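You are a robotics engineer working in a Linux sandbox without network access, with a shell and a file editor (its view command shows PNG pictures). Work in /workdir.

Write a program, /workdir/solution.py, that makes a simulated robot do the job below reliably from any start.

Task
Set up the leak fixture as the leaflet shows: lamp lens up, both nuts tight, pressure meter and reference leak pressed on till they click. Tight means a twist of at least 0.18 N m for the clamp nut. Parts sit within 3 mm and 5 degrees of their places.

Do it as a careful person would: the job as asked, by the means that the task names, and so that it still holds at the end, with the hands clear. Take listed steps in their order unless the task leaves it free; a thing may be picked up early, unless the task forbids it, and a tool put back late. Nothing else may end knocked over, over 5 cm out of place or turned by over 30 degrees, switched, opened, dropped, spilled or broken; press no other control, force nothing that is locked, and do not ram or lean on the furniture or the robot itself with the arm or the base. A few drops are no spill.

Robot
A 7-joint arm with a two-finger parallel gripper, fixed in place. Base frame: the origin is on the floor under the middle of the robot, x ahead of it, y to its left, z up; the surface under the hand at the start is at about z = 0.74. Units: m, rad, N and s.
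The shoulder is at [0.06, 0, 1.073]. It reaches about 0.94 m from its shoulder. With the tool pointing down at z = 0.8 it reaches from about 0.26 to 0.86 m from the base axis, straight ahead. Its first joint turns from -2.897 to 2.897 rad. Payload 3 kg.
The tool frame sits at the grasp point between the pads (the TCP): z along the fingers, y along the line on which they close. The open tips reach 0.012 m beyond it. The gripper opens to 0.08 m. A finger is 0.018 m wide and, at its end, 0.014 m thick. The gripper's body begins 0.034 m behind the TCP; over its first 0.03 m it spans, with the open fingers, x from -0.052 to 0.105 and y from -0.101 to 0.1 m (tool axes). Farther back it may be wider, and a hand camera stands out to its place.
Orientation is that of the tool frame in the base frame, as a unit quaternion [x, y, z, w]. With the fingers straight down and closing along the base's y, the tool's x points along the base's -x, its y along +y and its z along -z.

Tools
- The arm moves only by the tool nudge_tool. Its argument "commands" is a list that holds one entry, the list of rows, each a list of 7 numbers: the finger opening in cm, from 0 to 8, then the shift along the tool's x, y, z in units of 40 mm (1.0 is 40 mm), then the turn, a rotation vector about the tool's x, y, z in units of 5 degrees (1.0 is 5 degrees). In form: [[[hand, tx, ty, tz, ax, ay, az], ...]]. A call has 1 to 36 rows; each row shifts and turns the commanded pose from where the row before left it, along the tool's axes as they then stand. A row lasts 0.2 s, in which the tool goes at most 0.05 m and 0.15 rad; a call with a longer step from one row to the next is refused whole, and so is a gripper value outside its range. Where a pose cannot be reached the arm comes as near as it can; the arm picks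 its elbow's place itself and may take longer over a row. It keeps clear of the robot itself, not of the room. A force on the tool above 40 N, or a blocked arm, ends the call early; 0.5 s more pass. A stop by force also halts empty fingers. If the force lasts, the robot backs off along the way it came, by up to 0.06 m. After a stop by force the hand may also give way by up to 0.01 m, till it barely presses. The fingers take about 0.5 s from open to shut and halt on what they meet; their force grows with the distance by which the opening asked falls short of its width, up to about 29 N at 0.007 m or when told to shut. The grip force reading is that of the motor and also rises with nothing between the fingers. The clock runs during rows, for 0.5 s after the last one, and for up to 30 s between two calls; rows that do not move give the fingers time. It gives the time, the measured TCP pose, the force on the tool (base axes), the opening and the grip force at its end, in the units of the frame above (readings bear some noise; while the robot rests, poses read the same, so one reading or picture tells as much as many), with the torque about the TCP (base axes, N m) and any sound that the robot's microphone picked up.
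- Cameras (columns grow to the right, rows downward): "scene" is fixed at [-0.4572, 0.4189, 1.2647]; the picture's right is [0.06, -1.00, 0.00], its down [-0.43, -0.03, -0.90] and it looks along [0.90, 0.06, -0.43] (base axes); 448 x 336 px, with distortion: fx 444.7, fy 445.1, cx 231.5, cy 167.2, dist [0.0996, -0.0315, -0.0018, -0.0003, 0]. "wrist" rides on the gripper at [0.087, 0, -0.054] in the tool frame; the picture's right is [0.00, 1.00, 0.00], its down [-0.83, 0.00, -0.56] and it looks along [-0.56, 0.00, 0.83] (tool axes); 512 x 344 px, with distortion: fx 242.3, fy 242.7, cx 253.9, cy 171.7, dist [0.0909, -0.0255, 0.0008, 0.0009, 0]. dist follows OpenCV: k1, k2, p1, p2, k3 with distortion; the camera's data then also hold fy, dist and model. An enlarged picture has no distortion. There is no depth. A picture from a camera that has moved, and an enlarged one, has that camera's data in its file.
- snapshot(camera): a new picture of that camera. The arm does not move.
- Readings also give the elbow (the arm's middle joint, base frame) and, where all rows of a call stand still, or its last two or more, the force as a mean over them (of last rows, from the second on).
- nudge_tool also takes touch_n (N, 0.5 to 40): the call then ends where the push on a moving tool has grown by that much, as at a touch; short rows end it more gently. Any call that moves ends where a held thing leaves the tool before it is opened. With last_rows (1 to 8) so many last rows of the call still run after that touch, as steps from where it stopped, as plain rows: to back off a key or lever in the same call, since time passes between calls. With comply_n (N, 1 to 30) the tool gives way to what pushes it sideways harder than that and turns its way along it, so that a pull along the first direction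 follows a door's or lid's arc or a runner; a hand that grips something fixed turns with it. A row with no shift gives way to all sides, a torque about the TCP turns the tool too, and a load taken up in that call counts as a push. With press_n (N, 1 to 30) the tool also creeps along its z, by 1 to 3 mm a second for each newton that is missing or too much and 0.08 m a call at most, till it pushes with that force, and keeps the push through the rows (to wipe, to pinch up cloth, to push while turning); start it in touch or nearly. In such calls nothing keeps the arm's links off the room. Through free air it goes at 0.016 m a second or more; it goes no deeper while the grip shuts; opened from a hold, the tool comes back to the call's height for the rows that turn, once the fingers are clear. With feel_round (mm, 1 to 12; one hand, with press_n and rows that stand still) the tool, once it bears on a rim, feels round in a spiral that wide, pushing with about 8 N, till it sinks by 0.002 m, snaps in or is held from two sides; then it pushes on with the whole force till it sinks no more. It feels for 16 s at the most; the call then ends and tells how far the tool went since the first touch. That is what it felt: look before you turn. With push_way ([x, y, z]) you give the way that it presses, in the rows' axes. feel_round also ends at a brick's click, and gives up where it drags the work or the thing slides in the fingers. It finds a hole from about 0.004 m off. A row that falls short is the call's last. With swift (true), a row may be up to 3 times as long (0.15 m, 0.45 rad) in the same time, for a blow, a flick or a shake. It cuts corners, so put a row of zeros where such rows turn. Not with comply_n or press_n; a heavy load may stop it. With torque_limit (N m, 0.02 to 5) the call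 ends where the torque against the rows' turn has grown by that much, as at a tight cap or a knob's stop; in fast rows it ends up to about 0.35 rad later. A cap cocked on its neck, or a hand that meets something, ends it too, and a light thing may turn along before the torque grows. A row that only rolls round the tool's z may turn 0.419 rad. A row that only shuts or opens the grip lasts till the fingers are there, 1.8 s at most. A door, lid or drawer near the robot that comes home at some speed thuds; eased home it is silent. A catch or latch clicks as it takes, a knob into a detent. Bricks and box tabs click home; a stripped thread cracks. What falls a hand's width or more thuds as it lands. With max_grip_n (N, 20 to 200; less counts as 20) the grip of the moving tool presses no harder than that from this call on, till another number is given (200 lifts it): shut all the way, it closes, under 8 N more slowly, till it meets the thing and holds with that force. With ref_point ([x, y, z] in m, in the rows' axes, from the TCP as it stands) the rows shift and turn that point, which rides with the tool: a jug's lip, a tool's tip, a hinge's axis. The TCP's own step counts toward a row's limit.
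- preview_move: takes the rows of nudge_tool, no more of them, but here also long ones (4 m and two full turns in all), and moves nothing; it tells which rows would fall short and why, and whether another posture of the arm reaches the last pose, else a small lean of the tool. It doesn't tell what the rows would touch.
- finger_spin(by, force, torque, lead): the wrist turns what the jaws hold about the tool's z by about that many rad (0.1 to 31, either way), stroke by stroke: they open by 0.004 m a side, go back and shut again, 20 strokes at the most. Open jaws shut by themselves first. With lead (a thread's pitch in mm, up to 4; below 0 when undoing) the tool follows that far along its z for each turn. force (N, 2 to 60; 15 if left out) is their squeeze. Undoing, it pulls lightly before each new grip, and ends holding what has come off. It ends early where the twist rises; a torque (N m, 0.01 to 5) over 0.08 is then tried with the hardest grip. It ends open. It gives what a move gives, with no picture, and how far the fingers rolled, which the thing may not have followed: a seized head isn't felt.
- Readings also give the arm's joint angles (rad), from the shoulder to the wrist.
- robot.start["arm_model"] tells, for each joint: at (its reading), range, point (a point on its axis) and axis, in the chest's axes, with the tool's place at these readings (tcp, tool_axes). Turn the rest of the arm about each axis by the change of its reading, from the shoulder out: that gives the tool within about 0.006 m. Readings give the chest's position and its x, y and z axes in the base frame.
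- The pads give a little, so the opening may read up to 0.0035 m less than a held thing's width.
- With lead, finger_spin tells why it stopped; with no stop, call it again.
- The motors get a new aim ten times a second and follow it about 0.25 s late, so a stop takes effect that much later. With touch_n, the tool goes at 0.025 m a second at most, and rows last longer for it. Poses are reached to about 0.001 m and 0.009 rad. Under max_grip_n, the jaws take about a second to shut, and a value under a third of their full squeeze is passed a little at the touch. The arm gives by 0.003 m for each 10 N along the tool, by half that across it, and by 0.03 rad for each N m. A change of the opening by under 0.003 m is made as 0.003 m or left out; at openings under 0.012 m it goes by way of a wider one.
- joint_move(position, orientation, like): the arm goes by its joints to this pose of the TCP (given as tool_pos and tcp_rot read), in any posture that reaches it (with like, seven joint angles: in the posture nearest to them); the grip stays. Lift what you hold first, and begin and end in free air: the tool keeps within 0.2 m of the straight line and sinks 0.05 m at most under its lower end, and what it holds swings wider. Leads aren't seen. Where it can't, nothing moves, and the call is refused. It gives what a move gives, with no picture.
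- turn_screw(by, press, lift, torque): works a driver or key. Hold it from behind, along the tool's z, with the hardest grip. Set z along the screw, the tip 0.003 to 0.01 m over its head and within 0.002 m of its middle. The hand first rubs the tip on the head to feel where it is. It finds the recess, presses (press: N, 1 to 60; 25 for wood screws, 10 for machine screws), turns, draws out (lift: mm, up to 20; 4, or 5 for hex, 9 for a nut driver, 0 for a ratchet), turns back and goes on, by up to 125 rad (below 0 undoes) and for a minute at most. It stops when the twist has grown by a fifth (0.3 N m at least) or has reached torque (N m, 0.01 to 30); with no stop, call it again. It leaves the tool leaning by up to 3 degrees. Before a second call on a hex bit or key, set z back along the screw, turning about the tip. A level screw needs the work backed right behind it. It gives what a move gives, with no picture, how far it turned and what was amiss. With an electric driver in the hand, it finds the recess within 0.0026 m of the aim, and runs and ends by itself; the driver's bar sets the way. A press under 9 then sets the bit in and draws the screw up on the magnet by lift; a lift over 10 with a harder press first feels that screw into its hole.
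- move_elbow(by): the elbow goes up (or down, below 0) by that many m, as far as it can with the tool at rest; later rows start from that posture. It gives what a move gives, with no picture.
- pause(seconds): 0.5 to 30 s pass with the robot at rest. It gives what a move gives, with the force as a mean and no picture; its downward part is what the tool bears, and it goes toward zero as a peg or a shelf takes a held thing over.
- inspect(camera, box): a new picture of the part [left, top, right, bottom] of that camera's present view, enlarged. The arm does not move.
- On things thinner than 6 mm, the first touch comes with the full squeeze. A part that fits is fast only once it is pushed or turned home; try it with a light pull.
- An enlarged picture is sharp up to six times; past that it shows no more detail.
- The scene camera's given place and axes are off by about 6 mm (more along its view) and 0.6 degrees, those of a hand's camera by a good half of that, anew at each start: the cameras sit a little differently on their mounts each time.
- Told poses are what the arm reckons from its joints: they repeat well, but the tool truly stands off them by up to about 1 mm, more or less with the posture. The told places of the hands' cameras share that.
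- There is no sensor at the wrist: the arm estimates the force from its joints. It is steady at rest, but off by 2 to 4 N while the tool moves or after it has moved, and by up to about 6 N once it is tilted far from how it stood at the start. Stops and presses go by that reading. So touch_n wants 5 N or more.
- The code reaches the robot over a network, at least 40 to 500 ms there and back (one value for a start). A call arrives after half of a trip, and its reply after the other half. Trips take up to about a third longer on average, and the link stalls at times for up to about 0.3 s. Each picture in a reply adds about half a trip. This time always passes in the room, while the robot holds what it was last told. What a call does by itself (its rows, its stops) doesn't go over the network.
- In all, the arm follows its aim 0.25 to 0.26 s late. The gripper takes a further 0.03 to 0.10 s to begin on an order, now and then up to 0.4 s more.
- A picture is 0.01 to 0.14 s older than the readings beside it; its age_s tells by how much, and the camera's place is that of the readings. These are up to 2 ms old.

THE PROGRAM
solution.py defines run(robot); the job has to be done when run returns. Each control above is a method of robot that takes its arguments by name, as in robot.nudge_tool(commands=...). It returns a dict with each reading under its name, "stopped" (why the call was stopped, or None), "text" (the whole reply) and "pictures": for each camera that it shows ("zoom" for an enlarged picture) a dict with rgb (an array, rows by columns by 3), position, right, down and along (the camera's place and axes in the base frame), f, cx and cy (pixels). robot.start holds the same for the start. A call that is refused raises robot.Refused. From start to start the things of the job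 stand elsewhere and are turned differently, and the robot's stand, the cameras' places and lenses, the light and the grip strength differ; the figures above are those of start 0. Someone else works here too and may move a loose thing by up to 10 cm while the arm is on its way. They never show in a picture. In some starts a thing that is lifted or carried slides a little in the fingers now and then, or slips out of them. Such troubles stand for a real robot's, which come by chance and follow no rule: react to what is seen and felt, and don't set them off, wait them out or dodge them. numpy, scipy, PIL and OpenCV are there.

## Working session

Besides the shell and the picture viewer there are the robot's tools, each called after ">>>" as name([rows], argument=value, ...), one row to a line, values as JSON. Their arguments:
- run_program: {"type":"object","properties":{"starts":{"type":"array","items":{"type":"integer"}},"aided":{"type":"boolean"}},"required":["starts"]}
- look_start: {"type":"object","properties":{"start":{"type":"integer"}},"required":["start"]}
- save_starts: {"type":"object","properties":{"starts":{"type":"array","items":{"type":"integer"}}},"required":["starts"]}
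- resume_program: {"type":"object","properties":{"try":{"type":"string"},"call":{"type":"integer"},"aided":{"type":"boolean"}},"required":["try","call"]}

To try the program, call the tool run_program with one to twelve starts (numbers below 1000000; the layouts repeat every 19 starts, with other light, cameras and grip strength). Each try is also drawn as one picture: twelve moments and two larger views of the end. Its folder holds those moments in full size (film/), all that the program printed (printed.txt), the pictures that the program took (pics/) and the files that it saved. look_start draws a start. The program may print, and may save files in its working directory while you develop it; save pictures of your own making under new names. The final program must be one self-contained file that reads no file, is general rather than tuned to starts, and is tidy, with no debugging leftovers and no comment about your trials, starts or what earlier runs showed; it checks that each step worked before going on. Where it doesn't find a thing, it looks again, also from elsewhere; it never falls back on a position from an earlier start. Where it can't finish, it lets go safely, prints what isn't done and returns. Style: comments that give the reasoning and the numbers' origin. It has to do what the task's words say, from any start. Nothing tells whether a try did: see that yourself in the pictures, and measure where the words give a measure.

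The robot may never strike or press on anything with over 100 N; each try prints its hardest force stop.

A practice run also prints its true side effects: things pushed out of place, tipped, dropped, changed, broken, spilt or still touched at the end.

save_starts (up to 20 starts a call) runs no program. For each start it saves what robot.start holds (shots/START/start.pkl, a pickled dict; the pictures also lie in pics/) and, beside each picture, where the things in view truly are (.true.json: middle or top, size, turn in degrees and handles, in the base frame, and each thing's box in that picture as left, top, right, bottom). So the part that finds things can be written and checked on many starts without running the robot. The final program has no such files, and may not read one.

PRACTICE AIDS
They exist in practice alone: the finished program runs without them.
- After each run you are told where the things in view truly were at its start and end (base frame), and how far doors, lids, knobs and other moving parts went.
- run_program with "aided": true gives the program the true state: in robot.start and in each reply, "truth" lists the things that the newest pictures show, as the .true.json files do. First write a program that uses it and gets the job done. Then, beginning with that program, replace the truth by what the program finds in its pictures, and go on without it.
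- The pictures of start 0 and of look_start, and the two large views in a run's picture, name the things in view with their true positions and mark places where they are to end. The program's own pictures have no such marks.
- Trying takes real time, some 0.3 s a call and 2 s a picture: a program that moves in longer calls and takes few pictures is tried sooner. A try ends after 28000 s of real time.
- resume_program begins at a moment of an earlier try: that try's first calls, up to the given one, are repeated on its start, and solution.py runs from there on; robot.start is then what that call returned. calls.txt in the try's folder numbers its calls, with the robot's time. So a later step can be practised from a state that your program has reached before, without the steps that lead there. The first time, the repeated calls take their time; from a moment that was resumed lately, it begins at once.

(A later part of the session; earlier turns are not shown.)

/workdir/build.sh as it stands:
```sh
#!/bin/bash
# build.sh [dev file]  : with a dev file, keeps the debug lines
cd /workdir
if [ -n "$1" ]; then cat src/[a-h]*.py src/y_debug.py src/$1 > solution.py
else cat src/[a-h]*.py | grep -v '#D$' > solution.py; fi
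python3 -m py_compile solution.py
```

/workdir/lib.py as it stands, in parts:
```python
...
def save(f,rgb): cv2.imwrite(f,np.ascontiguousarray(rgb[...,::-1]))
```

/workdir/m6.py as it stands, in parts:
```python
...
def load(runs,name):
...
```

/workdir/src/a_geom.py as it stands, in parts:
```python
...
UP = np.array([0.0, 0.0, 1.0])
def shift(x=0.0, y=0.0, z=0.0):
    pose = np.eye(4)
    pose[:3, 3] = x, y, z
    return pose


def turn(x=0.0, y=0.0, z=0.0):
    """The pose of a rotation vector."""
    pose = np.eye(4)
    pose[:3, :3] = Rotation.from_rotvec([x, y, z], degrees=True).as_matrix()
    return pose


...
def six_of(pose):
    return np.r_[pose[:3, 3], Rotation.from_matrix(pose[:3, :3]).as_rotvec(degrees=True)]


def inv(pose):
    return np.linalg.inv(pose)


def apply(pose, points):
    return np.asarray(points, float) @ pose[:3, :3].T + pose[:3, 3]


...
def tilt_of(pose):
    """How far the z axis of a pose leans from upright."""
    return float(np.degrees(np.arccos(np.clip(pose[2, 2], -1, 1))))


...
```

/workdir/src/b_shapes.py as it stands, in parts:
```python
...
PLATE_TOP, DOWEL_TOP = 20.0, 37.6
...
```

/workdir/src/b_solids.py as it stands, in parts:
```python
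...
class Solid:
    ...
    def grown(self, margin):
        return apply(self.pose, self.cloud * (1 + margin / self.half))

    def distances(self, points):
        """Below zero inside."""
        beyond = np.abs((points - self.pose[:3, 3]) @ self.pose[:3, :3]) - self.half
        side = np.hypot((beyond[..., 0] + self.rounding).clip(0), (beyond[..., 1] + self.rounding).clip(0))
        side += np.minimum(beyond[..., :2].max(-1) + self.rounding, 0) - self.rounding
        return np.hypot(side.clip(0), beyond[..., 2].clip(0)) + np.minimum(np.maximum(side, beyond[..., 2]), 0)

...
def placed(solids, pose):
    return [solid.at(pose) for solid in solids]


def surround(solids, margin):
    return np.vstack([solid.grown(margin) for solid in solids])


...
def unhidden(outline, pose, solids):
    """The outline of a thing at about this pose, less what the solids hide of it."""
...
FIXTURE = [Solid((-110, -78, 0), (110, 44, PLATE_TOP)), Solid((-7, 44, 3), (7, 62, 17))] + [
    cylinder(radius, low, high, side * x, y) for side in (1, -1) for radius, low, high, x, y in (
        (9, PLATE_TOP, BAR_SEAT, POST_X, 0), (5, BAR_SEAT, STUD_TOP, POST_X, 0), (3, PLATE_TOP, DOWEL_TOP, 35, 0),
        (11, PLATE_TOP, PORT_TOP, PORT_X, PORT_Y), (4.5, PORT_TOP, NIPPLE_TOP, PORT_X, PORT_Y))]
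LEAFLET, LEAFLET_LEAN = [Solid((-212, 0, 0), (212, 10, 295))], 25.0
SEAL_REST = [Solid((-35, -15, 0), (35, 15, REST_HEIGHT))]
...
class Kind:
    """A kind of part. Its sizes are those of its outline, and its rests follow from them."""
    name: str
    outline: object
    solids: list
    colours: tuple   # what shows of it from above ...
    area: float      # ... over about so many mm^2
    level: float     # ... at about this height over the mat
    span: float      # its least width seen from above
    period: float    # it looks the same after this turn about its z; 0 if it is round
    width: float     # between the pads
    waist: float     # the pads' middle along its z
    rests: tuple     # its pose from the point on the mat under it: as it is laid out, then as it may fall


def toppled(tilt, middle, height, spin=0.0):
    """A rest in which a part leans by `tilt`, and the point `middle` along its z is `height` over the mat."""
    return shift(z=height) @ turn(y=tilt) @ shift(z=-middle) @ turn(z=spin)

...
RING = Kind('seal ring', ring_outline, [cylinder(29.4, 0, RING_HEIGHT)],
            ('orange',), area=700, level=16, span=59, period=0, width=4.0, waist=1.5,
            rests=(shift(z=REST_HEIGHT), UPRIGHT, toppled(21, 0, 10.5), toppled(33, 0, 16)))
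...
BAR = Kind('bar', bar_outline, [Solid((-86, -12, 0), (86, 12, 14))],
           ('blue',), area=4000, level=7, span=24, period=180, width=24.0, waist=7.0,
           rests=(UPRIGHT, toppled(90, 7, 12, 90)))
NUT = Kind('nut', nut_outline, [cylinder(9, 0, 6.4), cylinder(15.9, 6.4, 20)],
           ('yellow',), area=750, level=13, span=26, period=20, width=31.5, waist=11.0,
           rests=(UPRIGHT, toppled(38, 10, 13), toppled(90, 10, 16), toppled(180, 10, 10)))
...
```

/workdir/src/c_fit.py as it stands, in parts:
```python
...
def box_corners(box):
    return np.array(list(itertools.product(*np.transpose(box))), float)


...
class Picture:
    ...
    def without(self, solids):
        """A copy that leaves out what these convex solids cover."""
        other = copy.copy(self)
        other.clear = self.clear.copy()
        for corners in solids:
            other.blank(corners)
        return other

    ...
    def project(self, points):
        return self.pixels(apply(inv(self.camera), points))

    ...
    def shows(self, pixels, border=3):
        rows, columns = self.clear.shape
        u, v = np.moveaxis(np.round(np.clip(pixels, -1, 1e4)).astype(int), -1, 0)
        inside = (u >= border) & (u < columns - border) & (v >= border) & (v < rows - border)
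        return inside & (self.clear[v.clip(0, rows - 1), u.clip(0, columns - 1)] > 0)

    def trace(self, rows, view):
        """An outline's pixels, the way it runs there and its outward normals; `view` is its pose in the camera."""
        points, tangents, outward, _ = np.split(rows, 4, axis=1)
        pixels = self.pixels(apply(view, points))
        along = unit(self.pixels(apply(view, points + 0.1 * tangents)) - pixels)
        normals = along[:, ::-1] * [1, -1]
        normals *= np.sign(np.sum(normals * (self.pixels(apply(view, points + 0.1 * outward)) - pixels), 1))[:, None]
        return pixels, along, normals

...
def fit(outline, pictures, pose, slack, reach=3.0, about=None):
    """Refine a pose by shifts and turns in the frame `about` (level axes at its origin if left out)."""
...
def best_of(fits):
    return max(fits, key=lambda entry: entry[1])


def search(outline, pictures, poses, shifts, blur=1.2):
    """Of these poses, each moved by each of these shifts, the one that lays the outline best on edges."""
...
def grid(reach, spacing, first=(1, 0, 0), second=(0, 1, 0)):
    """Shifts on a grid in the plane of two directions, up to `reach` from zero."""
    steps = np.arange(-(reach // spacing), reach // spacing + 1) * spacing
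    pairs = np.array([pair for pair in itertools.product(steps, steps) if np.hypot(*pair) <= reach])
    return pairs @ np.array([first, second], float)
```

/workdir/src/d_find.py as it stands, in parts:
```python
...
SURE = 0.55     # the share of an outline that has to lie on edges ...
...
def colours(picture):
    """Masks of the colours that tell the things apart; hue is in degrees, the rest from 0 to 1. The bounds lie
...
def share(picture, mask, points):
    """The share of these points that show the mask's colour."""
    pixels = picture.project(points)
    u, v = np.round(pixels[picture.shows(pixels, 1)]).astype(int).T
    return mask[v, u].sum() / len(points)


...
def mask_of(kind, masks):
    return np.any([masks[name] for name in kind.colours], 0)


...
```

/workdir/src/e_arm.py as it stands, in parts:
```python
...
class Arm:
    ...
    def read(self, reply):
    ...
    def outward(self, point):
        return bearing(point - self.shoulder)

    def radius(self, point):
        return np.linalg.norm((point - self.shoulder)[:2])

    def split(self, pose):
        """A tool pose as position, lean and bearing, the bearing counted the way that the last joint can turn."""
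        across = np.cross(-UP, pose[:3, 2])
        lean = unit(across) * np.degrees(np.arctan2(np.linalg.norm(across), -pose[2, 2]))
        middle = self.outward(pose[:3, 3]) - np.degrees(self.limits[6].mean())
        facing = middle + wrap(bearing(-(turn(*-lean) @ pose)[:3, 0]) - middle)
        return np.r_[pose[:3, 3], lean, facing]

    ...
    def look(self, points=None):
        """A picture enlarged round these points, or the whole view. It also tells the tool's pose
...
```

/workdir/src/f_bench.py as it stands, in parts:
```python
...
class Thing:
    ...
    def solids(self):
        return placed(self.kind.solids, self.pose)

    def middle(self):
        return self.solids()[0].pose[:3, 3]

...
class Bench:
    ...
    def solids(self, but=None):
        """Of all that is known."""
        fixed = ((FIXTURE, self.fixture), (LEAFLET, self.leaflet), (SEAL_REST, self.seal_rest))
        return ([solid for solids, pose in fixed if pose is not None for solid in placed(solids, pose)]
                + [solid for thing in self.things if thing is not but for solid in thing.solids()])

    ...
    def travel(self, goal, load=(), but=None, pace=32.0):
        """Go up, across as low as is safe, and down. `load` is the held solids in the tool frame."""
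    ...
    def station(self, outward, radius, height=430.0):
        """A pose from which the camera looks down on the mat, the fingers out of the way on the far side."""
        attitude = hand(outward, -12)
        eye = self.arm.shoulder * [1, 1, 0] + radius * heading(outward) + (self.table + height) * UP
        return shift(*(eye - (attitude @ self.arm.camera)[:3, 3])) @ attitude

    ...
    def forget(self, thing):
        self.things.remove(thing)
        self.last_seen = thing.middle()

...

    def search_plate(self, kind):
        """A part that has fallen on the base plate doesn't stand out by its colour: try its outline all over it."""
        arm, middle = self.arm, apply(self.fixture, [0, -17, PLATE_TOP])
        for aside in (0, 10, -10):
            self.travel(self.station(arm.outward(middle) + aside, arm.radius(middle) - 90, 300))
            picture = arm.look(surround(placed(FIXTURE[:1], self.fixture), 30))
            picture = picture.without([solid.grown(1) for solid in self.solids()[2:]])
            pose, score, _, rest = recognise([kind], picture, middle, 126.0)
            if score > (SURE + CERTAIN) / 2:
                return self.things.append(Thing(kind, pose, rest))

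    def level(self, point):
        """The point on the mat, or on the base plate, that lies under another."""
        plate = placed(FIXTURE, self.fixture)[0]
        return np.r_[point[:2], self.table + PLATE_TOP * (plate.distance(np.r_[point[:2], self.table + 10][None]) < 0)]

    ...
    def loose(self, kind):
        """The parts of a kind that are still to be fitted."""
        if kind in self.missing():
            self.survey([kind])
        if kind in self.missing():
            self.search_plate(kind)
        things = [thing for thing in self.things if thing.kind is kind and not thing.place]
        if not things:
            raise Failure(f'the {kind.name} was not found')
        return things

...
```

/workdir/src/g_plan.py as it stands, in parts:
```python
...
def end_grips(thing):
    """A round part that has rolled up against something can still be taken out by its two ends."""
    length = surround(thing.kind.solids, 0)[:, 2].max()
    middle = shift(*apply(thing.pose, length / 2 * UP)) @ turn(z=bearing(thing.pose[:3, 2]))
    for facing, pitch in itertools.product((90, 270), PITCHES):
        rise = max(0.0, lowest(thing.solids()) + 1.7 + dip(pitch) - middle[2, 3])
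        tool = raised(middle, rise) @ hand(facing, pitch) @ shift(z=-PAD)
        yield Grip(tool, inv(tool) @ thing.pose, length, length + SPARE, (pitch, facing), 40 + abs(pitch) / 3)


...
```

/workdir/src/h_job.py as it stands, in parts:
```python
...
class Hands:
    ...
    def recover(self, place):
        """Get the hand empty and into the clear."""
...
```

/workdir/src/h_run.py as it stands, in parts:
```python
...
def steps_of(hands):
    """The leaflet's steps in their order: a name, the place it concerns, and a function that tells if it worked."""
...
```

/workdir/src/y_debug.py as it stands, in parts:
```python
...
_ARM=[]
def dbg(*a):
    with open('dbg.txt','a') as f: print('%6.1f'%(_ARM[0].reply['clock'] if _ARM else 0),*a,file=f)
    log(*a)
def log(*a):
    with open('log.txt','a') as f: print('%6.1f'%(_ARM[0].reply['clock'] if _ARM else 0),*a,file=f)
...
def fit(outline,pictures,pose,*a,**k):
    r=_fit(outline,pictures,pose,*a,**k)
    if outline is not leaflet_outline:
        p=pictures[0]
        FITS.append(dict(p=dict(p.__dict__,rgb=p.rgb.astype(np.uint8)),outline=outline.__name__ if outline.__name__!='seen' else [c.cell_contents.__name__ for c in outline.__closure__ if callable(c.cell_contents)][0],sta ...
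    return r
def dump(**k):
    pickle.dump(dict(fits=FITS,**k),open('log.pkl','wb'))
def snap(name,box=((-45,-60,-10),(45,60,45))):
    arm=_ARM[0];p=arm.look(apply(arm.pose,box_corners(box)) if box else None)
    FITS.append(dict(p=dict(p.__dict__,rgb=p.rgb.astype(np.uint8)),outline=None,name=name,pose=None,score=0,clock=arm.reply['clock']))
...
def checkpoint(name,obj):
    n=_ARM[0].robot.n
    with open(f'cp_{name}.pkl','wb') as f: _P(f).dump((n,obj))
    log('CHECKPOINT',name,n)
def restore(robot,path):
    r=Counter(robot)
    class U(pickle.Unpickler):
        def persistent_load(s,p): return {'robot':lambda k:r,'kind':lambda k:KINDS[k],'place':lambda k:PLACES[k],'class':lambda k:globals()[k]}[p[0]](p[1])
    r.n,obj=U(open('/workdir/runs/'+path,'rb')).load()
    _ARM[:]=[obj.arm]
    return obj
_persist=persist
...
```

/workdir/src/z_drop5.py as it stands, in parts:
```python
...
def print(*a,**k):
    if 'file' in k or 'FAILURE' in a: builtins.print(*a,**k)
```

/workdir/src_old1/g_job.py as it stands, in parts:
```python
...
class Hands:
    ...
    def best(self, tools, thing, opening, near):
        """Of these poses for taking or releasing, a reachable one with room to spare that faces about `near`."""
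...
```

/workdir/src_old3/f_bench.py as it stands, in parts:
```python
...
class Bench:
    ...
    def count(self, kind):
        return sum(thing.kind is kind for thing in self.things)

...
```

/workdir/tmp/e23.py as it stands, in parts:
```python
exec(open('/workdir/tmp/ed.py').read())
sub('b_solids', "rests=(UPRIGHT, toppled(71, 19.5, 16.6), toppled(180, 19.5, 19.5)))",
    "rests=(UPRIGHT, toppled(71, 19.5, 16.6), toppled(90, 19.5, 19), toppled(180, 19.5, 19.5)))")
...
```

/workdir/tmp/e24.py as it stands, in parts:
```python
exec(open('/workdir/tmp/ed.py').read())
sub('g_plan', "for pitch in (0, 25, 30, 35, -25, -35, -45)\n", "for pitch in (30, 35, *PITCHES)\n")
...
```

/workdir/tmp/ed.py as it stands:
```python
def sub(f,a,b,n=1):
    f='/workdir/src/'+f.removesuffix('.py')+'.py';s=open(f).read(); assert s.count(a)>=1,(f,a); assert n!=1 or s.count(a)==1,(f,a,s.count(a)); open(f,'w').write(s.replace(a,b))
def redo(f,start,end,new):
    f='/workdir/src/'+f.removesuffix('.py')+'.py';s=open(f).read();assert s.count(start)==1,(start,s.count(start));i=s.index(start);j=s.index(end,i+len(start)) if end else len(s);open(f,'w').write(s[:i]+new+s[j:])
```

>>> run_program(starts=[0,1,2,3,4,5,6,7,8,9])

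```text
start 0: the program ran to its end; ended at 239 s after 99 calls; force stops 0; side effects: none; picture: runs/070_start0/film.png
truly, at the start (base frame, m): nylon nest middle [0.302, 0.602, 0.758], turned 61.0 degrees; seal ring middle [0.233, 0.748, 0.755], turned 157.0 degrees; deck lamp middle [0.132, 0.661, 0.757], turned 36.0 degrees; test bell middle [0.455, 0.704, 0.755], turned -133.0 degrees; clamp bar middle [0.805, 0.28, 0.747], turned 77.0 degrees; pressure meter middle [0.607, 0.147, 0.759], turned 138.0 degrees; reference leak middle [0.595, 0.336, 0.751], turned 59.0 degrees; clamp nut middle [0.644, 0.577, 0.75], turned 132.0 degrees; clamp nut middle [0.697, 0.521, 0.75], turned -71.0 degrees; seal rest middle [0.233, 0.748, 0.746], turned 67.0 degrees
truly, at the end (base frame, m): nylon nest middle [0.62, 0.561, 0.769], turned -111.0 degrees; seal ring middle [0.233, 0.748, 0.755], turned 157.0 degrees; deck lamp middle [0.132, 0.661, 0.757], turned 36.0 degrees; test bell middle [0.455, 0.704, 0.755], turned -133.0 degrees; clamp bar middle [0.805, 0.28, 0.747], turned 77.0 degrees; pressure meter middle [0.607, 0.147, 0.759], turned 138.0 degrees; reference leak middle [0.595, 0.336, 0.751], turned 59.0 degrees; clamp nut middle [0.721, 0.534, 0.753], turned 63.0 degrees; clamp nut middle [0.694, 0.519, 0.75], turned -73.0 degrees; leaflet middle [0.669, 0.776, 0.873], turned -44.0 degrees; seal rest middle [0.233, 0.748, 0.746], turned 67.0 degrees
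FAILURE fit the nest the nest was not found

start 1: the program ran to its end; ended at 197 s after 71 calls; force stops 0; side effects: none; picture: runs/070_start1/film.png
truly, at the start (base frame, m): nylon nest middle [0.365, 0.572, 0.758], turned -93.0 degrees; seal ring middle [0.214, 0.558, 0.755], turned 172.0 degrees; deck lamp middle [0.383, 0.462, 0.757], turned -45.0 degrees; test bell middle [0.455, 0.7, 0.755], turned -66.0 degrees; clamp bar middle [0.66, 0.292, 0.747], turned 33.0 degrees; pressure meter middle [0.715, 0.448, 0.759], turned 133.0 degrees; reference leak middle [0.773, 0.263, 0.751], turned 22.0 degrees; clamp nut middle [0.912, 0.25, 0.75], turned -119.0 degrees; clamp nut middle [0.831, 0.242, 0.75], turned 118.0 degrees
truly, at the end (base frame, m): nylon nest middle [0.528, 0.403, 0.789], turned -71.0 degrees; seal ring middle [0.214, 0.558, 0.755], turned 172.0 degrees; deck lamp middle [0.383, 0.462, 0.757], turned -45.0 degrees; test bell middle [0.455, 0.7, 0.755], turned -66.0 degrees; clamp bar middle [0.66, 0.292, 0.747], turned 33.0 degrees; pressure meter middle [0.715, 0.448, 0.759], turned 133.0 degrees; reference leak middle [0.773, 0.263, 0.751], turned 22.0 degrees; clamp nut middle [0.912, 0.25, 0.75], turned -119.0 degrees; clamp nut middle [0.831, 0.242, 0.75], turned 118.0 degrees; leaflet middle [0.834, 0.617, 0.873], turned -52.0 degrees; seal rest middle [0.214, 0.558, 0.746], turned 82.0 degrees
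FAILURE fit the nest the nest is out of reach

start 2: the program ran to its end; ended at 593 s after 298 calls; force stops 0; side effects: none; picture: runs/070_start2/film.png
truly, at the start (base frame, m): nylon nest middle [0.439, 0.74, 0.758], turned -106.0 degrees; seal ring middle [0.22, 0.755, 0.755], turned 120.0 degrees; deck lamp middle [0.575, 0.58, 0.757], turned -23.0 degrees; test bell middle [0.256, 0.633, 0.755], turned 107.0 degrees; clamp bar middle [0.755, 0.149, 0.747], turned -99.0 degrees; pressure meter middle [0.429, 0.411, 0.759], turned -124.0 degrees; reference leak middle [0.674, 0.501, 0.751], turned 40.0 degrees; clamp nut middle [0.584, 0.362, 0.75], turned 74.0 degrees; clamp nut middle [0.567, 0.293, 0.75], turned 139.0 degrees
truly, at the end (base frame, m): nylon nest middle [0.506, 0.506, 0.778], turned -45.0 degrees; seal ring middle [0.507, 0.506, 0.788], turned 154.0 degrees; deck lamp middle [0.568, 0.55, 0.764], turned -14.0 degrees; test bell middle [0.256, 0.633, 0.755], turned 107.0 degrees; clamp bar middle [0.755, 0.149, 0.747], turned -99.0 degrees; pressure meter middle [0.429, 0.411, 0.759], turned -124.0 degrees; reference leak middle [0.674, 0.501, 0.751], turned 40.0 degrees; clamp nut middle [0.584, 0.362, 0.75], turned 74.0 degrees; clamp nut middle [0.567, 0.293, 0.75], turned 139.0 degrees; leaflet middle [0.716, 0.737, 0.873], turned -41.0 degrees
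FAILURE fit the lamp the lamp was not found

start 3: the program ran to its end; ended at 1489 s after 668 calls; force stops 0; side effects: none; picture: runs/070_start3/film.png
truly, at the start (base frame, m): nylon nest middle [0.435, 0.562, 0.758], turned 105.0 degrees; seal ring middle [0.341, 0.476, 0.755], turned 159.0 degrees; deck lamp middle [0.638, 0.524, 0.757], turned 95.0 degrees; test bell middle [0.342, 0.7, 0.755], turned -1.0 degrees; clamp bar middle [0.448, 0.191, 0.747], turned -113.0 degrees; pressure meter middle [0.708, 0.251, 0.759], turned -64.0 degrees; reference leak middle [0.776, 0.021, 0.751], turned 136.0 degrees; clamp nut middle [0.695, 0.471, 0.75], turned -168.0 degrees; clamp nut middle [0.779, 0.228, 0.75], turned 172.0 degrees; seal rest middle [0.341, 0.476, 0.746], turned 69.0 degrees
truly, at the end (base frame, m): nylon nest middle [0.612, 0.4, 0.778], turned 135.0 degrees; seal ring middle [0.612, 0.4, 0.788], turned -172.0 degrees; deck lamp middle [0.611, 0.4, 0.792], turned 39.0 degrees; test bell middle [0.611, 0.399, 0.806], turned -113.0 degrees; clamp bar middle [0.611, 0.399, 0.829], turned 135.0 degrees; pressure meter middle [0.518, 0.419, 0.788], turned 161.0 degrees; reference leak middle [0.631, 0.306, 0.79], turned 27.0 degrees; clamp nut middle [0.562, 0.449, 0.853], turned 30.0 degrees; clamp nut middle [0.599, 0.41, 0.846], turned -156.0 degrees; seal rest middle [0.34, 0.476, 0.746], turned 69.0 degrees; leaflet middle [0.811, 0.655, 0.873], turned -45.0 degrees
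FAILURE fit the nut on the red side the nut was not found

start 4: the program ran to its end; ended at 831 s after 478 calls; force stops 0; side effects: none; picture: runs/070_start4/film.png
truly, at the start (base frame, m): nylon nest middle [0.481, 0.523, 0.758], turned -77.0 degrees; seal ring middle [0.251, 0.525, 0.755], turned 147.0 degrees; deck lamp middle [0.683, 0.497, 0.757], turned -112.0 degrees; test bell middle [0.403, 0.709, 0.755], turned 107.0 degrees; clamp bar middle [0.825, 0.28, 0.747], turned 141.0 degrees; pressure meter middle [0.775, 0.224, 0.759], turned 35.0 degrees; reference leak middle [0.529, 0.201, 0.751], turned -50.0 degrees; clamp nut middle [0.794, 0.036, 0.75], turned 90.0 degrees; clamp nut middle [0.699, 0.254, 0.75], turned -169.0 degrees
truly, at the end (base frame, m): nylon nest middle [0.612, 0.399, 0.778], turned -45.0 degrees; seal ring middle [0.612, 0.4, 0.788], turned 166.0 degrees; deck lamp middle [0.612, 0.398, 0.792], turned 155.0 degrees; test bell middle [0.612, 0.399, 0.806], turned -34.0 degrees; clamp bar middle [0.611, 0.4, 0.829], turned 135.0 degrees; pressure meter middle [0.518, 0.419, 0.788], turned -117.0 degrees; reference leak middle [0.631, 0.306, 0.79], turned -63.0 degrees; clamp nut middle [0.661, 0.35, 0.853], turned 96.0 degrees; clamp nut middle [0.562, 0.449, 0.853], turned -105.0 degrees; leaflet middle [0.766, 0.682, 0.873], turned -48.0 degrees

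start 5: the program ran to its end; ended at 201 s after 67 calls; force stops 0; side effects: none; picture: runs/070_start5/film.png
truly, at the start (base frame, m): nylon nest middle [0.477, 0.686, 0.758], turned -26.0 degrees; seal ring middle [0.273, 0.516, 0.755], turned 108.0 degrees; deck lamp middle [0.422, 0.542, 0.757], turned 156.0 degrees; test bell middle [0.61, 0.566, 0.755], turned -77.0 degrees; clamp bar middle [0.804, 0.37, 0.747], turned -65.0 degrees; pressure meter middle [0.631, 0.207, 0.759], turned 153.0 degrees; reference leak middle [0.793, 0.055, 0.751], turned 177.0 degrees; clamp nut middle [0.715, 0.231, 0.75], turned 0.0 degrees; clamp nut middle [0.698, 0.485, 0.75], turned -120.0 degrees; seal rest middle [0.273, 0.516, 0.746], turned 18.0 degrees
truly, at the end (base frame, m): nylon nest middle [0.585, 0.46, 0.788], turned -49.0 degrees; seal ring middle [0.273, 0.516, 0.755], turned 108.0 degrees; deck lamp middle [0.422, 0.542, 0.757], turned 156.0 degrees; test bell middle [0.61, 0.566, 0.755], turned -77.0 degrees; clamp bar middle [0.804, 0.37, 0.747], turned -65.0 degrees; pressure meter middle [0.631, 0.207, 0.759], turned 153.0 degrees; reference leak middle [0.793, 0.055, 0.751], turned 177.0 degrees; clamp nut middle [0.715, 0.231, 0.75], turned 0.0 degrees; clamp nut middle [0.698, 0.485, 0.75], turned -120.0 degrees; leaflet middle [0.822, 0.632, 0.873], turned -51.0 degrees; seal rest middle [0.273, 0.516, 0.746], turned 18.0 degrees
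FAILURE fit the nest the nest was not found

start 6: the program ran to its end; ended at 992 s after 635 calls; force stops 0; side effects: none; picture: runs/070_start6/film.png
truly, at the start (base frame, m): nylon nest middle [0.303, 0.601, 0.758], turned -30.0 degrees; seal ring middle [0.228, 0.778, 0.755], turned 128.0 degrees; deck lamp middle [0.447, 0.702, 0.757], turned 107.0 degrees; test bell middle [0.571, 0.652, 0.755], turned -127.0 degrees; clamp bar middle [0.745, 0.277, 0.747], turned -71.0 degrees; pressure meter middle [0.436, 0.342, 0.759], turned 19.0 degrees; reference leak middle [0.644, 0.497, 0.751], turned -43.0 degrees; clamp nut middle [0.697, 0.517, 0.75], turned 170.0 degrees; clamp nut middle [0.606, 0.319, 0.75], turned 100.0 degrees
truly, at the end (base frame, m): nylon nest middle [0.506, 0.505, 0.778], turned -45.0 degrees; seal ring middle [0.507, 0.505, 0.788], turned 153.0 degrees; deck lamp middle [0.505, 0.505, 0.792], turned 162.0 degrees; test bell middle [0.506, 0.505, 0.806], turned -123.0 degrees; clamp bar middle [0.506, 0.506, 0.829], turned 135.0 degrees; pressure meter middle [0.412, 0.525, 0.788], turned 128.0 degrees; reference leak middle [0.525, 0.412, 0.79], turned 116.0 degrees; clamp nut middle [0.456, 0.555, 0.853], turned -170.0 degrees; clamp nut middle [0.555, 0.456, 0.853], turned 15.0 degrees; leaflet middle [0.668, 0.801, 0.873], turned -40.0 degrees

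start 7: the program ran to its end; ended at 339 s after 210 calls; force stops 0; side effects: none; picture: runs/070_start7/film.png
truly, at the start (base frame, m): nylon nest middle [0.598, 0.676, 0.758], turned -37.0 degrees; seal ring middle [0.339, 0.506, 0.755], turned 125.0 degrees; deck lamp middle [0.411, 0.395, 0.757], turned 3.0 degrees; test bell middle [0.471, 0.495, 0.755], turned 176.0 degrees; clamp bar middle [0.822, 0.123, 0.747], turned -108.0 degrees; pressure meter middle [0.669, 0.43, 0.759], turned -41.0 degrees; reference leak middle [0.551, 0.164, 0.751], turned -172.0 degrees; clamp nut middle [0.573, 0.514, 0.75], turned 106.0 degrees; clamp nut middle [0.719, 0.171, 0.75], turned -2.0 degrees
truly, at the end (base frame, m): nylon nest middle [0.647, 0.364, 0.778], turned -45.0 degrees; seal ring middle [0.647, 0.364, 0.788], turned 155.0 degrees; deck lamp middle [0.646, 0.364, 0.792], turned -52.0 degrees; test bell middle [0.583, 0.414, 0.831], turned 126.0 degrees; clamp bar middle [0.822, 0.123, 0.747], turned -108.0 degrees; pressure meter middle [0.669, 0.43, 0.759], turned -41.0 degrees; reference leak middle [0.551, 0.164, 0.751], turned -172.0 degrees; clamp nut middle [0.573, 0.514, 0.75], turned 106.0 degrees; clamp nut middle [0.719, 0.171, 0.75], turned -2.0 degrees; leaflet middle [0.882, 0.566, 0.873], turned -47.0 degrees; seal rest middle [0.339, 0.506, 0.746], turned 35.0 degrees
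FAILURE fit the bell the bell was not found

start 8: the program ran to its end; ended at 249 s after 75 calls; force stops 0; side effects: none; picture: runs/070_start8/film.png
truly, at the start (base frame, m): nylon nest middle [0.282, 0.563, 0.758], turned 15.0 degrees; seal ring middle [0.344, 0.679, 0.755], turned 113.0 degrees; deck lamp middle [0.475, 0.64, 0.757], turned -58.0 degrees; test bell middle [0.617, 0.535, 0.755], turned 78.0 degrees; clamp bar middle [0.763, 0.35, 0.747], turned 94.0 degrees; pressure meter middle [0.553, 0.248, 0.759], turned 168.0 degrees; reference leak middle [0.829, 0.13, 0.751], turned 34.0 degrees; clamp nut middle [0.496, 0.343, 0.75], turned -162.0 degrees; clamp nut middle [0.683, 0.453, 0.75], turned -174.0 degrees; seal rest middle [0.344, 0.679, 0.746], turned 23.0 degrees
truly, at the end (base frame, m): nylon nest middle [0.522, 0.432, 0.789], turned -24.0 degrees; seal ring middle [0.344, 0.679, 0.755], turned 113.0 degrees; deck lamp middle [0.475, 0.64, 0.757], turned -58.0 degrees; test bell middle [0.617, 0.535, 0.755], turned 78.0 degrees; clamp bar middle [0.763, 0.35, 0.747], turned 94.0 degrees; pressure meter middle [0.553, 0.248, 0.759], turned 168.0 degrees; reference leak middle [0.829, 0.13, 0.751], turned 34.0 degrees; clamp nut middle [0.496, 0.343, 0.75], turned -162.0 degrees; clamp nut middle [0.683, 0.453, 0.75], turned -174.0 degrees; leaflet middle [0.782, 0.665, 0.873], turned -48.0 degrees; seal rest middle [0.344, 0.679, 0.746], turned 23.0 degrees
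FAILURE fit the nest the nest was not found

start 9: the program ran to its end; ended at 235 s after 93 calls; force stops 0; side effects: none; picture: runs/070_start9/film.png
truly, at the start (base frame, m): nylon nest middle [0.2, 0.648, 0.758], turned -83.0 degrees; seal ring middle [0.18, 0.784, 0.755], turned 167.0 degrees; deck lamp middle [0.321, 0.746, 0.757], turned 149.0 degrees; test bell middle [0.533, 0.671, 0.755], turned -103.0 degrees; clamp bar middle [0.679, 0.237, 0.747], turned -116.0 degrees; pressure meter middle [0.518, 0.33, 0.759], turned 40.0 degrees; reference leak middle [0.618, 0.383, 0.751], turned 59.0 degrees; clamp nut middle [0.457, 0.299, 0.75], turned 175.0 degrees; clamp nut middle [0.36, 0.398, 0.75], turned -97.0 degrees
truly, at the end (base frame, m): nylon nest middle [0.499, 0.675, 0.773], turned -32.0 degrees; seal ring middle [0.18, 0.784, 0.755], turned 167.0 degrees; deck lamp middle [0.321, 0.746, 0.757], turned 149.0 degrees; test bell middle [0.549, 0.679, 0.755], turned -107.0 degrees; clamp bar middle [0.679, 0.237, 0.747], turned -116.0 degrees; pressure meter middle [0.518, 0.33, 0.759], turned 40.0 degrees; reference leak middle [0.618, 0.383, 0.751], turned 59.0 degrees; clamp nut middle [0.457, 0.299, 0.75], turned 175.0 degrees; clamp nut middle [0.36, 0.398, 0.75], turned -97.0 degrees; leaflet middle [0.703, 0.745, 0.873], turned -46.0 degrees; seal rest middle [0.18, 0.784, 0.746], turned 77.0 degrees
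FAILURE fit the nest the nest was not found
```

```bash
cd /workdir; grep -h DROP runs/070_start*/dbg.txt | wc -l; for s in 0 1 2 3 5 7 8 9; do grep -B60 FAILURE runs/070_start$s/dbg.txt | grep DROP | tail -1; done; cat > tmp/fails.py <<'EOF'
import sys,glob,pickle,cv2,numpy as np
from PIL import Image, ImageDraw
ims=[]
for f in sorted(glob.glob(f'runs/{sys.argv[1]}_start*/log.pkl')):
    for F in pickle.load(open(f,'rb'))['fits']:
        if F.get('name')=='fail':
            im=Image.fromarray(F['p']['rgb']);w,h=im.size
            im=im.crop((int(w*.18),int(h*.15),int(w*.82),int(h*.85))).resize((426,313),Image.LANCZOS);ImageDraw.Draw(im).text((3,3),f.split('/')[1],fill='yellow');ims.append(im)
S=Image.new('RGB',(1278,313*-(-len(ims)//3)))
for k,im in enumerate(ims): S.paste(im,(k%3*426,k//3*313))
S.save('tmp/a.png')
EOF
python3 tmp/fails.py 070
```

```text
38
  58.0 DROP nest 23 30 [ -1.  -0. 120.]
  67.3 DROP nest 16 22 [ -1.  -1. 106.]
 393.7 DROP lamp 5 11 [ 5. 47. 73.]
 912.1 DROP nut 18 22 [-50.  -0. 131.]
  53.1 DROP nest 17 23 [ -0.  -0. 106.]
 254.8 DROP bell 11 18 [-41.  -7. 129.]
  77.1 DROP nest 17 23 [ -0.  -1. 107.]
  71.7 DROP nest 15 20 [ 0.  0. 92.]
```

View /workdir/tmp/a.png

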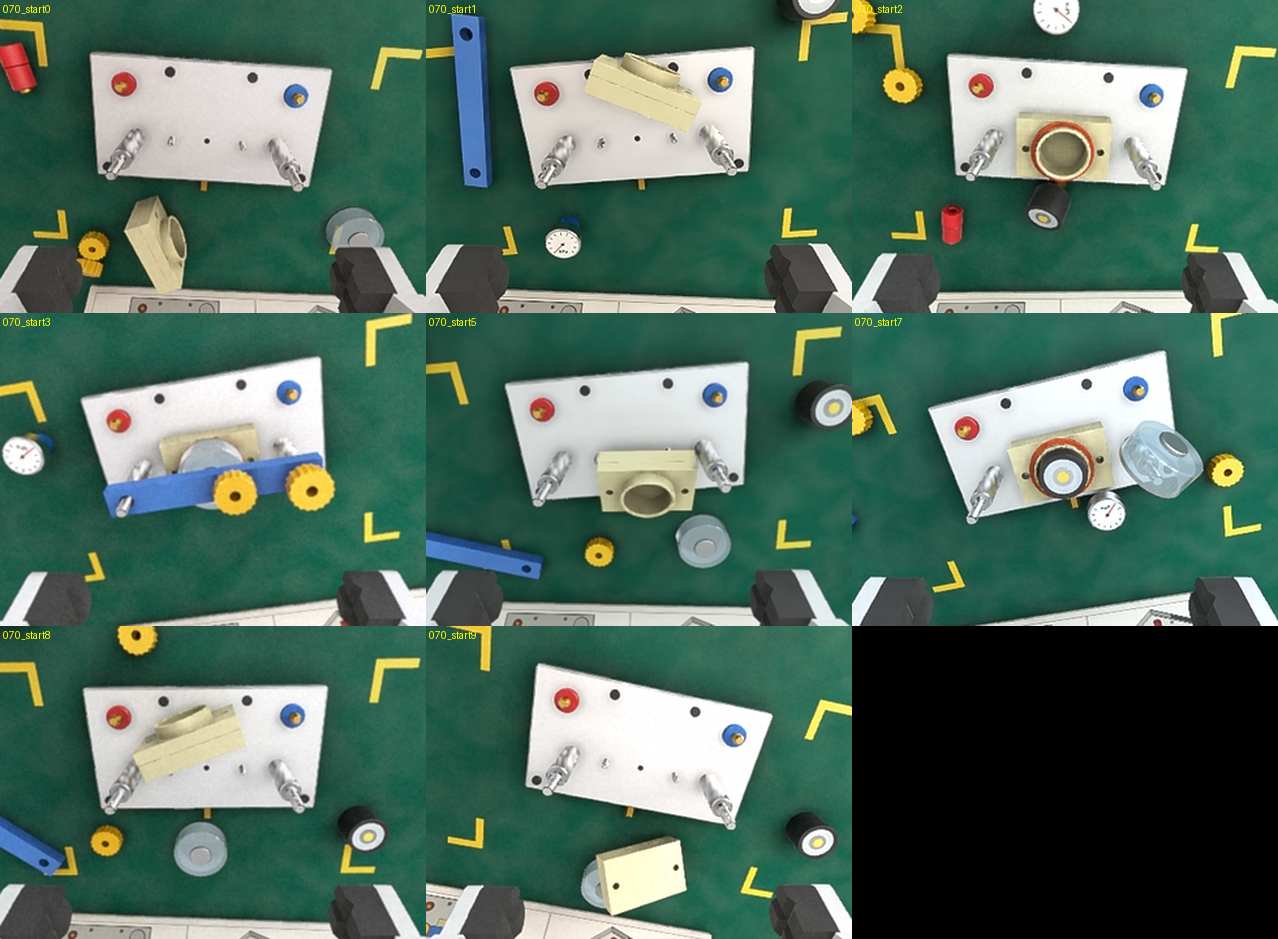

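```bash
cd /workdir && cat > tmp/e25.py <<'EOF'
exec(open('/workdir/tmp/ed.py').read())
open('/workdir/src/d_find.py','a').write('''

def attitudes(kind, tilt):
    """The ways in which a part may be turned at a tilt, some 15 degrees apart. Teeth are too fine to count."""
    yaws = np.linspace(0, 360, max(1, round(24 * np.sin(np.radians(tilt)))), endpoint=False)
    spins = range(0, 180, 15) if kind.period == 180 else (0,)
    return [turn(z=yaw) @ turn(y=tilt) @ turn(z=spin - yaw) for yaw in yaws for spin in spins]


def make_out(kind, pictures, middle, others):
    """The pose and the score of a part that is turned in any way, from several pictures and about its middle."""
    centred = shift(z=-kind.height() / 2)
    ball = np.vstack([grid(np.sqrt(200 - z * z), 4.0) + z * UP for z in range(-12, 13, 4)])
    fits = []
    for tilt in range(0, 91 if kind in (BAR, RING) else 181, 15):  # those two are the same either way up
        poses = [shift(*middle) @ attitude @ centred for attitude in attitudes(kind, tilt)]
        fits.append(settle(kind, pictures, search(kind.outline, pictures, poses, ball, 2.5), others))
    return best_of(fits)


def settle(kind, pictures, pose, others):
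    """Refine a pose that may be off by 8 mm and 10 degrees, and give its score."""
    about = pose @ shift(z=kind.height() / 2)
    pose = fit(unhidden(kind.outline, pose, others), pictures, pose, [8, 8, 8, 10, 10, 10], 8.0, about)[0]
    spins = range(0, 20, 3) if kind is NUT else (0,)
    return best_of(fit(unhidden(kind.outline, pose, others), pictures, pose @ turn(z=spin), [3, 3, 3, 4, 4, 4], 3.0,
                       about) for spin in spins)
''')
sub('b_solids', """as it is laid out, then as it may fall

""", """as it is laid out, then as it may fall

    def height(self):
        return surround(self.solids, 0)[:, 2].max()

""")
sub('g_plan', "length = surround(thing.kind.solids, 0)[:, 2].max()", "length = thing.kind.height()")
redo('f_bench', "    def search_plate(self, kind):", "    def level(self, point):", '''    def suspects(self, kind):
        """The points, low over the mat or at any height over the plate, where the latest views agree best on a
        patch of a part's colour that nothing known accounts for."""
        plate, *fittings = placed(FIXTURE, self.fixture)
        spots = apply(self.fixture, np.mgrid[-420:421:6, -180:211:6, 8:135:6].reshape(3, -1).T)
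        spots = spots[(spots[:, 2] < self.table + 45) | (plate.distances(spots * [1, 1, 0] + self.table * UP) < 30)]
        alike = [solid for thing in self.things if set(thing.kind.colours) & set(kind.colours) for solid in thing.solids()]
        alike += fittings + [solid for solids, pose in ((LEAFLET, self.leaflet), (SEAL_REST, self.seal_rest))
                             if pose is not None for solid in placed(solids, pose)]
        face = apply(self.fixture, grid(90, 6.0, second=(0, 0.4, 0)) + [0, -25, PLATE_TOP])
        votes, voters = np.zeros((2, len(spots)))
        for view in self.views[-9:]:
            view = view.without([solid.grown(3) for solid in alike])
            mask, bare = mask_of(kind, colours(view)), view.sample(view.rgb, face)[0]
            if 'grey' in kind.colours and len(bare) > 20:  # the plate is grey too, but paler
                mask &= np.linalg.norm(view.rgb / np.median(bare, axis=0) - 1, axis=-1) > 0.35
            blur = kind.span / 3 * view.f / (view.camera[2, 3] - self.table)
            values, shown = view.sample(cv2.GaussianBlur(mask.astype(np.float32), (0, 0), blur), spots)
            votes[shown] += values
            voters += shown
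        votes /= voters + 1
        for _ in range(3):
            spot = spots[votes.argmax()]
            log('suspect', apply(inv(self.fixture), spot).round(), votes.max().round(2))  #D
            yield spot
            votes[np.linalg.norm(spots - spot, axis=1) < kind.span + 15] = 0

    def rummage(self, kind):
        """Look for a part that has fallen on the fixture or leans on something, from three sides."""
        arm = self.arm
        for spot in self.suspects(kind):
            size, pictures = max(solid.half.max() for solid in kind.solids) + 30, []
            for aside, back in ((-11, 130), (0, 40), (11, 130)):
                self.travel(self.station(arm.outward(spot) + aside, np.clip(arm.radius(spot) - back, 380, 640), 300))
                pictures.append(arm.look(spot + box_corners([[-size, -size, -20], [size, size, 20]])))
            pose, score = make_out(kind, pictures, spot, self.solids())
            dbg('rummage', kind.name, six_of(inv(self.fixture) @ pose)[:3].round(), round(tilt_of(pose)), round(score, 2))  #D
            RUMMAGED.append((copy.copy(self), kind, pictures, spot, pose, score))  #D
            if score > SURE:
                return self.things.append(Thing(kind, pose, None))

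''')
sub('f_bench', "self.search_plate(kind)", "self.rummage(kind)")
sub('c_fit', """    def trace(self, rows, view):""", '''    def sample(self, image, points):
        """An image's values at those of some points that this picture shows, and which those are."""
        pixels = self.project(points)
        shown = self.shows(pixels, 1)
        u, v = np.round(pixels[shown]).astype(int).T
        return image[v, u], shown

    def trace(self, rows, view):''')
sub('d_find', """    pixels = picture.project(points)
    u, v = np.round(pixels[picture.shows(pixels, 1)]).astype(int).T
    return mask[v, u].sum() / len(points)
""", """    return picture.sample(mask, points)[0].sum() / len(points)
""")
sub('y_debug', "_ARM=[]\n", "_ARM=[];RUMMAGED=[]\n")
sub('y_debug', "    pickle.dump(dict(fits=FITS,**k),open('log.pkl','wb'))\n", "    pickle.dump(dict(fits=FITS,**k),open('log.pkl','wb'))\n    if RUMMAGED: checkpoint('rum',RUMMAGED)\n")
sub('y_debug', "    _ARM[:]=[obj.arm]\n", "    _ARM[:]=[obj[0][0].arm if isinstance(obj,list) else obj.arm]\n")
sub('y_debug', "if outline is not leaflet_outline:", "if outline is not leaflet_outline and len(pictures)==1:")
EOF
python3 tmp/e25.py; cat > src/z_res.py <<'EOF'


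SPIN=False
import os
def run(robot):
    # resume just after a practice drop: the state is that of the checkpoint before the step
    import glob
    clock=robot.start['clock'];best=None
    for d in glob.glob('/workdir/runs/'+RUN+'_start*'):
        step=None
        for l in open(d+'/log.txt'):
            w=l.split()
            if len(w)>2 and w[1]=='CHECKPOINT': step=w[2]
            if len(w)>2 and w[1].startswith('#') and 'Q' in w and abs(float(w[0])-clock)<0.3:
                q=np.array(w[w.index('Q')+1:w.index('EQ')],float);e=np.abs(q-robot.start['joint angles']).max()
                if best is None or e<best[0]: best=(e,os.path.basename(d),step)
    hands=restore(robot,f'{best[1]}/cp_{best[2]}.pkl');bench,arm=hands.bench,hands.arm
    arm.read(robot.start);arm.aim=arm.pose;arm.jaws=arm.opening
    s=steps_of(hands)[int(best[2])];dbg('RESUMED',best,s[0])
    t=[t for t in bench.things if t.kind is s[1].kind and not t.place][0];t.pose=arm.pose@shift(z=20);bench.forget(t)
    hands.visited=s[1]
    try:
        hands.recover(s[1]);_persist(hands,*s);print('OK')
    except Failure as f: print('FAILURE',f)
    finally: dump()
RUN='070'
EOF
./build.sh z_res.py; for s in 0 1 2 3 5 7 8 9; do echo -n "$s: "; grep -B400 FAILURE runs/070_start$s/log.txt | grep -B1 DROP | grep pause | tail -1 | cut -c1-30; done; grep -n ' pause' runs/070_start0/calls.txt
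```

```text
0:   56.5 #39 pause {'seconds': 1
1:   65.4 #36 pause {'seconds': 1
2:  391.8 #210 pause {'seconds': 
3:  910.2 #469 pause {'seconds': 
5:   51.4 #33 pause {'seconds': 1
7:  253.2 #176 pause {'seconds': 
8:   74.9 #37 pause {'seconds': 1
9:   70.1 #50 pause {'seconds': 1
39:39 58.0 s pause
```

>>> resume_program(try="070_start0", call=39)

```text
start 0: the program ran to its end; ended at 178 s after 83 calls; force stops 0; side effects: none; picture: runs/071_start0/film.png
truly, at the start (base frame, m): nylon nest middle [0.302, 0.602, 0.758], turned 61.0 degrees; seal ring middle [0.233, 0.748, 0.755], turned 157.0 degrees; deck lamp middle [0.132, 0.661, 0.757], turned 36.0 degrees; test bell middle [0.455, 0.704, 0.755], turned -133.0 degrees; clamp bar middle [0.805, 0.28, 0.747], turned 77.0 degrees; pressure meter middle [0.607, 0.147, 0.759], turned 138.0 degrees; reference leak middle [0.595, 0.336, 0.751], turned 59.0 degrees; clamp nut middle [0.644, 0.577, 0.75], turned 132.0 degrees; clamp nut middle [0.697, 0.521, 0.75], turned -71.0 degrees; seal rest middle [0.233, 0.748, 0.746], turned 67.0 degrees
truly, at the end (base frame, m): nylon nest middle [0.505, 0.506, 0.778], turned 135.0 degrees; seal ring middle [0.233, 0.748, 0.755], turned 157.0 degrees; deck lamp middle [0.132, 0.661, 0.757], turned 36.0 degrees; test bell middle [0.455, 0.704, 0.755], turned -133.0 degrees; clamp bar middle [0.805, 0.28, 0.747], turned 77.0 degrees; pressure meter middle [0.607, 0.147, 0.759], turned 138.0 degrees; reference leak middle [0.595, 0.336, 0.751], turned 59.0 degrees; clamp nut middle [0.721, 0.534, 0.753], turned 63.0 degrees; clamp nut middle [0.694, 0.519, 0.75], turned -73.0 degrees; leaflet middle [0.669, 0.776, 0.873], turned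 -44.0 degrees; seal rest middle [0.233, 0.748, 0.746], turned 67.0 degrees
fit the nest: it sits badly in the fingers
OK
```

```bash
cd /workdir && grep -vE ' #|travel|stop|line_up|free' runs/071_start0/log.txt | cut -c1-150 | head -40
```

```text
  58.0 RESUMED (np.float64(0.09299999999999997), '070_start0', '1') fit the nest
  62.5 elbow [ 1.143  0.461 -0.34   1.642  0.169  1.068  0.819]
  65.0 PLACED nest [-2.1  0.9 -3.8 -0.1  0.3 -0.1] 0.11
  67.2 recognise [('nest', 90, 0.41), ('nest', 90, 0.33)] [620. 535. 740.]
  67.2 recognise [('lamp', 90, 0.49), ('lamp', 180, 0.38)] [616. 537. 740.]
  67.2 recognise [] [321. 870. 740.]
  67.2 recognise [('lamp', 90, 0.35), ('lamp', 180, 0.35)] [632. 538. 740.]
  74.6 recognise [('nest', 90, 0.31), ('nest', 90, 0.31)] [619. 536. 740.]
  74.6 recognise [('lamp', 90, 0.37), ('lamp', 180, 0.33), ('bell', 90, 0.35)] [615. 538. 740.]
  74.6 recognise [('lamp', 90, 0.4), ('lamp', 180, 0.35), ('bell', 90, 0.39)] [650. 611. 740.]
  74.6 recognise [] [869. 326. 740.]
  74.6 recognise [] [715. 480. 740.]
  74.6 recognise [('nut', 38, 0.81)] [727. 538. 740.]
  74.6 recognise [] [322. 871. 740.]
  87.1 recognise [('lamp', 90, 0.4)] [600. 545. 740.]
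  87.1 recognise [] [316. 872. 740.]
  95.0 recognise [('nest', 90, 0.42), ('nest', 90, 0.83)] [609. 543. 740.]
  95.0 recognise [] [ 614. -150.  740.]
  95.0 recognise [] [873. 321. 740.]
  95.0 recognise [] [713. 475. 740.]
  95.0 recognise [('nut', 0, 1.0), ('nut', 38, 0.35), ('nut', 90, 0.37), ('nut', 180, 0.47)] [689. 519. 740.]
  95.0 plan nest False (0, 0, 35) 0 75 r 792
 106.2 recognise [('nut', 38, 0.44)] [729. 538. 740.]
 106.2 recognise [('nest', 90, 0.4), ('nest', 90, 0.72)] [622. 558. 740.]
 106.2 gauge nest [-1.9 -2.6 -2.7  0.  -0.  -0. ] 0.72
 112.7 close [ 0.93 -0.48  0.56] [-0.34  0.1   0.32  0.21  0.24 -0.01] 0.58
 113.8 closed 26.0 28.9 [-0.7  0.6  1.1]
 114.9 hold [-34.51 -13.6    6.96] [-0.    0.39  0.01  0.47  0.06  0.3 ] 0.53 26.0
 114.9 hold [-34.72 -13.6    7.23] [-0.2   0.38  0.17  0.45  0.24  0.27] 0.5 26.0
 114.9 hold [-45.65 -15.39  29.39] [-13.26  -1.18   9.67   0.1   21.5    0.64] 0.29 26.0
 114.9 hold 0.55 [-0.  0.  0. -0.  0.  0.]
 114.9 TROUBLE it sits badly in the fingers
 114.9 aside 45 falls
 121.6 hold [-33.88 -13.22   6.07] [ 0.7   0.59 -0.54  0.31 -0.57 -0.  ] 0.5 26.0
 121.6 hold [-32.78 -12.25  28.8 ] [-0.62  1.04  7.49 -0.11 24.12 -0.88] 0.57 26.0
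 121.6 hold [-45.02 -15.74  27.72] [-12.37  -1.39   8.93  -0.48  19.66   0.96] 0.3 26.0
 121.6 hold 0.57 [-0.6  1.   7.5 -0.1 24.1 -0.9]
 136.8 PLACED nest [-1.2 -0.5 -3.8  0.3  0.9  0.2] 0.11
 139.0 recognise [('nest', 0, 0.99), ('nest', 90, 0.46), ('nest', 180, 0.67)] [681. 257. 740.]
 139.0 recognise [('nut', 38, 0.78), ('nut', 90, 0.34)] [724. 543. 740.]
```

>>> resume_program(try="070_start5", call=33)

```text
start 5: the program ran to its end; ended at 406 s after 196 calls; force stops 0; side effects: none; picture: runs/072_start5/film.png
truly, at the start (base frame, m): nylon nest middle [0.477, 0.686, 0.758], turned -26.0 degrees; seal ring middle [0.273, 0.516, 0.755], turned 108.0 degrees; deck lamp middle [0.422, 0.542, 0.757], turned 156.0 degrees; test bell middle [0.61, 0.566, 0.755], turned -77.0 degrees; clamp bar middle [0.804, 0.37, 0.747], turned -65.0 degrees; pressure meter middle [0.631, 0.207, 0.759], turned 153.0 degrees; reference leak middle [0.793, 0.055, 0.751], turned 177.0 degrees; clamp nut middle [0.715, 0.231, 0.75], turned 0.0 degrees; clamp nut middle [0.698, 0.485, 0.75], turned -120.0 degrees; seal rest middle [0.273, 0.516, 0.746], turned 18.0 degrees
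truly, at the end (base frame, m): nylon nest middle [0.585, 0.459, 0.788], turned -49.0 degrees; seal ring middle [0.273, 0.516, 0.755], turned 108.0 degrees; deck lamp middle [0.422, 0.542, 0.757], turned 156.0 degrees; test bell middle [0.61, 0.566, 0.755], turned -77.0 degrees; clamp bar middle [0.804, 0.37, 0.747], turned -65.0 degrees; pressure meter middle [0.631, 0.207, 0.759], turned 153.0 degrees; reference leak middle [0.793, 0.055, 0.751], turned 177.0 degrees; clamp nut middle [0.715, 0.231, 0.75], turned 0.0 degrees; clamp nut middle [0.698, 0.485, 0.75], turned -120.0 degrees; leaflet middle [0.822, 0.632, 0.873], turned -51.0 degrees; seal rest middle [0.273, 0.516, 0.746], turned 18.0 degrees
fit the nest: the fingers did not shut on it
fit the nest: the fingers did not shut on it
fit the nest: the fingers did not shut on it
fit the nest: the fingers did not shut on it
fit the nest: the fingers did not shut on it
fit the nest: the fingers did not shut on it
fit the nest: the fingers did not shut on it
fit the nest: the fingers did not shut on it
fit the nest: the fingers did not shut on it
fit the nest: the fingers did not shut on it
fit the nest: the fingers did not shut on it
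fit the nest: the fingers did not shut on it
fit the nest: the fingers did not shut on it
fit the nest: the fingers did not shut on it
fit the nest: the fingers did not shut on it
FAILURE 15 tries came to nothing
```

>>> resume_program(try="070_start8", call=37)

```text
start 8: the program ran to its end; ended at 294 s after 94 calls; force stops 0; side effects: none; picture: runs/073_start8/film.png
truly, at the start (base frame, m): nylon nest middle [0.282, 0.563, 0.758], turned 15.0 degrees; seal ring middle [0.344, 0.679, 0.755], turned 113.0 degrees; deck lamp middle [0.475, 0.64, 0.757], turned -58.0 degrees; test bell middle [0.617, 0.535, 0.755], turned 78.0 degrees; clamp bar middle [0.763, 0.35, 0.747], turned 94.0 degrees; pressure meter middle [0.553, 0.248, 0.759], turned 168.0 degrees; reference leak middle [0.829, 0.13, 0.751], turned 34.0 degrees; clamp nut middle [0.496, 0.343, 0.75], turned -162.0 degrees; clamp nut middle [0.683, 0.453, 0.75], turned -174.0 degrees; seal rest middle [0.344, 0.679, 0.746], turned 23.0 degrees
truly, at the end (base frame, m): nylon nest middle [0.541, 0.47, 0.778], turned 135.0 degrees; seal ring middle [0.344, 0.679, 0.755], turned 113.0 degrees; deck lamp middle [0.475, 0.64, 0.757], turned -58.0 degrees; test bell middle [0.617, 0.535, 0.755], turned 78.0 degrees; clamp bar middle [0.763, 0.35, 0.747], turned 94.0 degrees; pressure meter middle [0.553, 0.248, 0.759], turned 168.0 degrees; reference leak middle [0.829, 0.13, 0.751], turned 34.0 degrees; clamp nut middle [0.496, 0.343, 0.75], turned -162.0 degrees; clamp nut middle [0.683, 0.453, 0.75], turned -174.0 degrees; leaflet middle [0.782, 0.665, 0.873], turned -48.0 degrees; seal rest middle [0.344, 0.679, 0.746], turned 23.0 degrees
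OK
```

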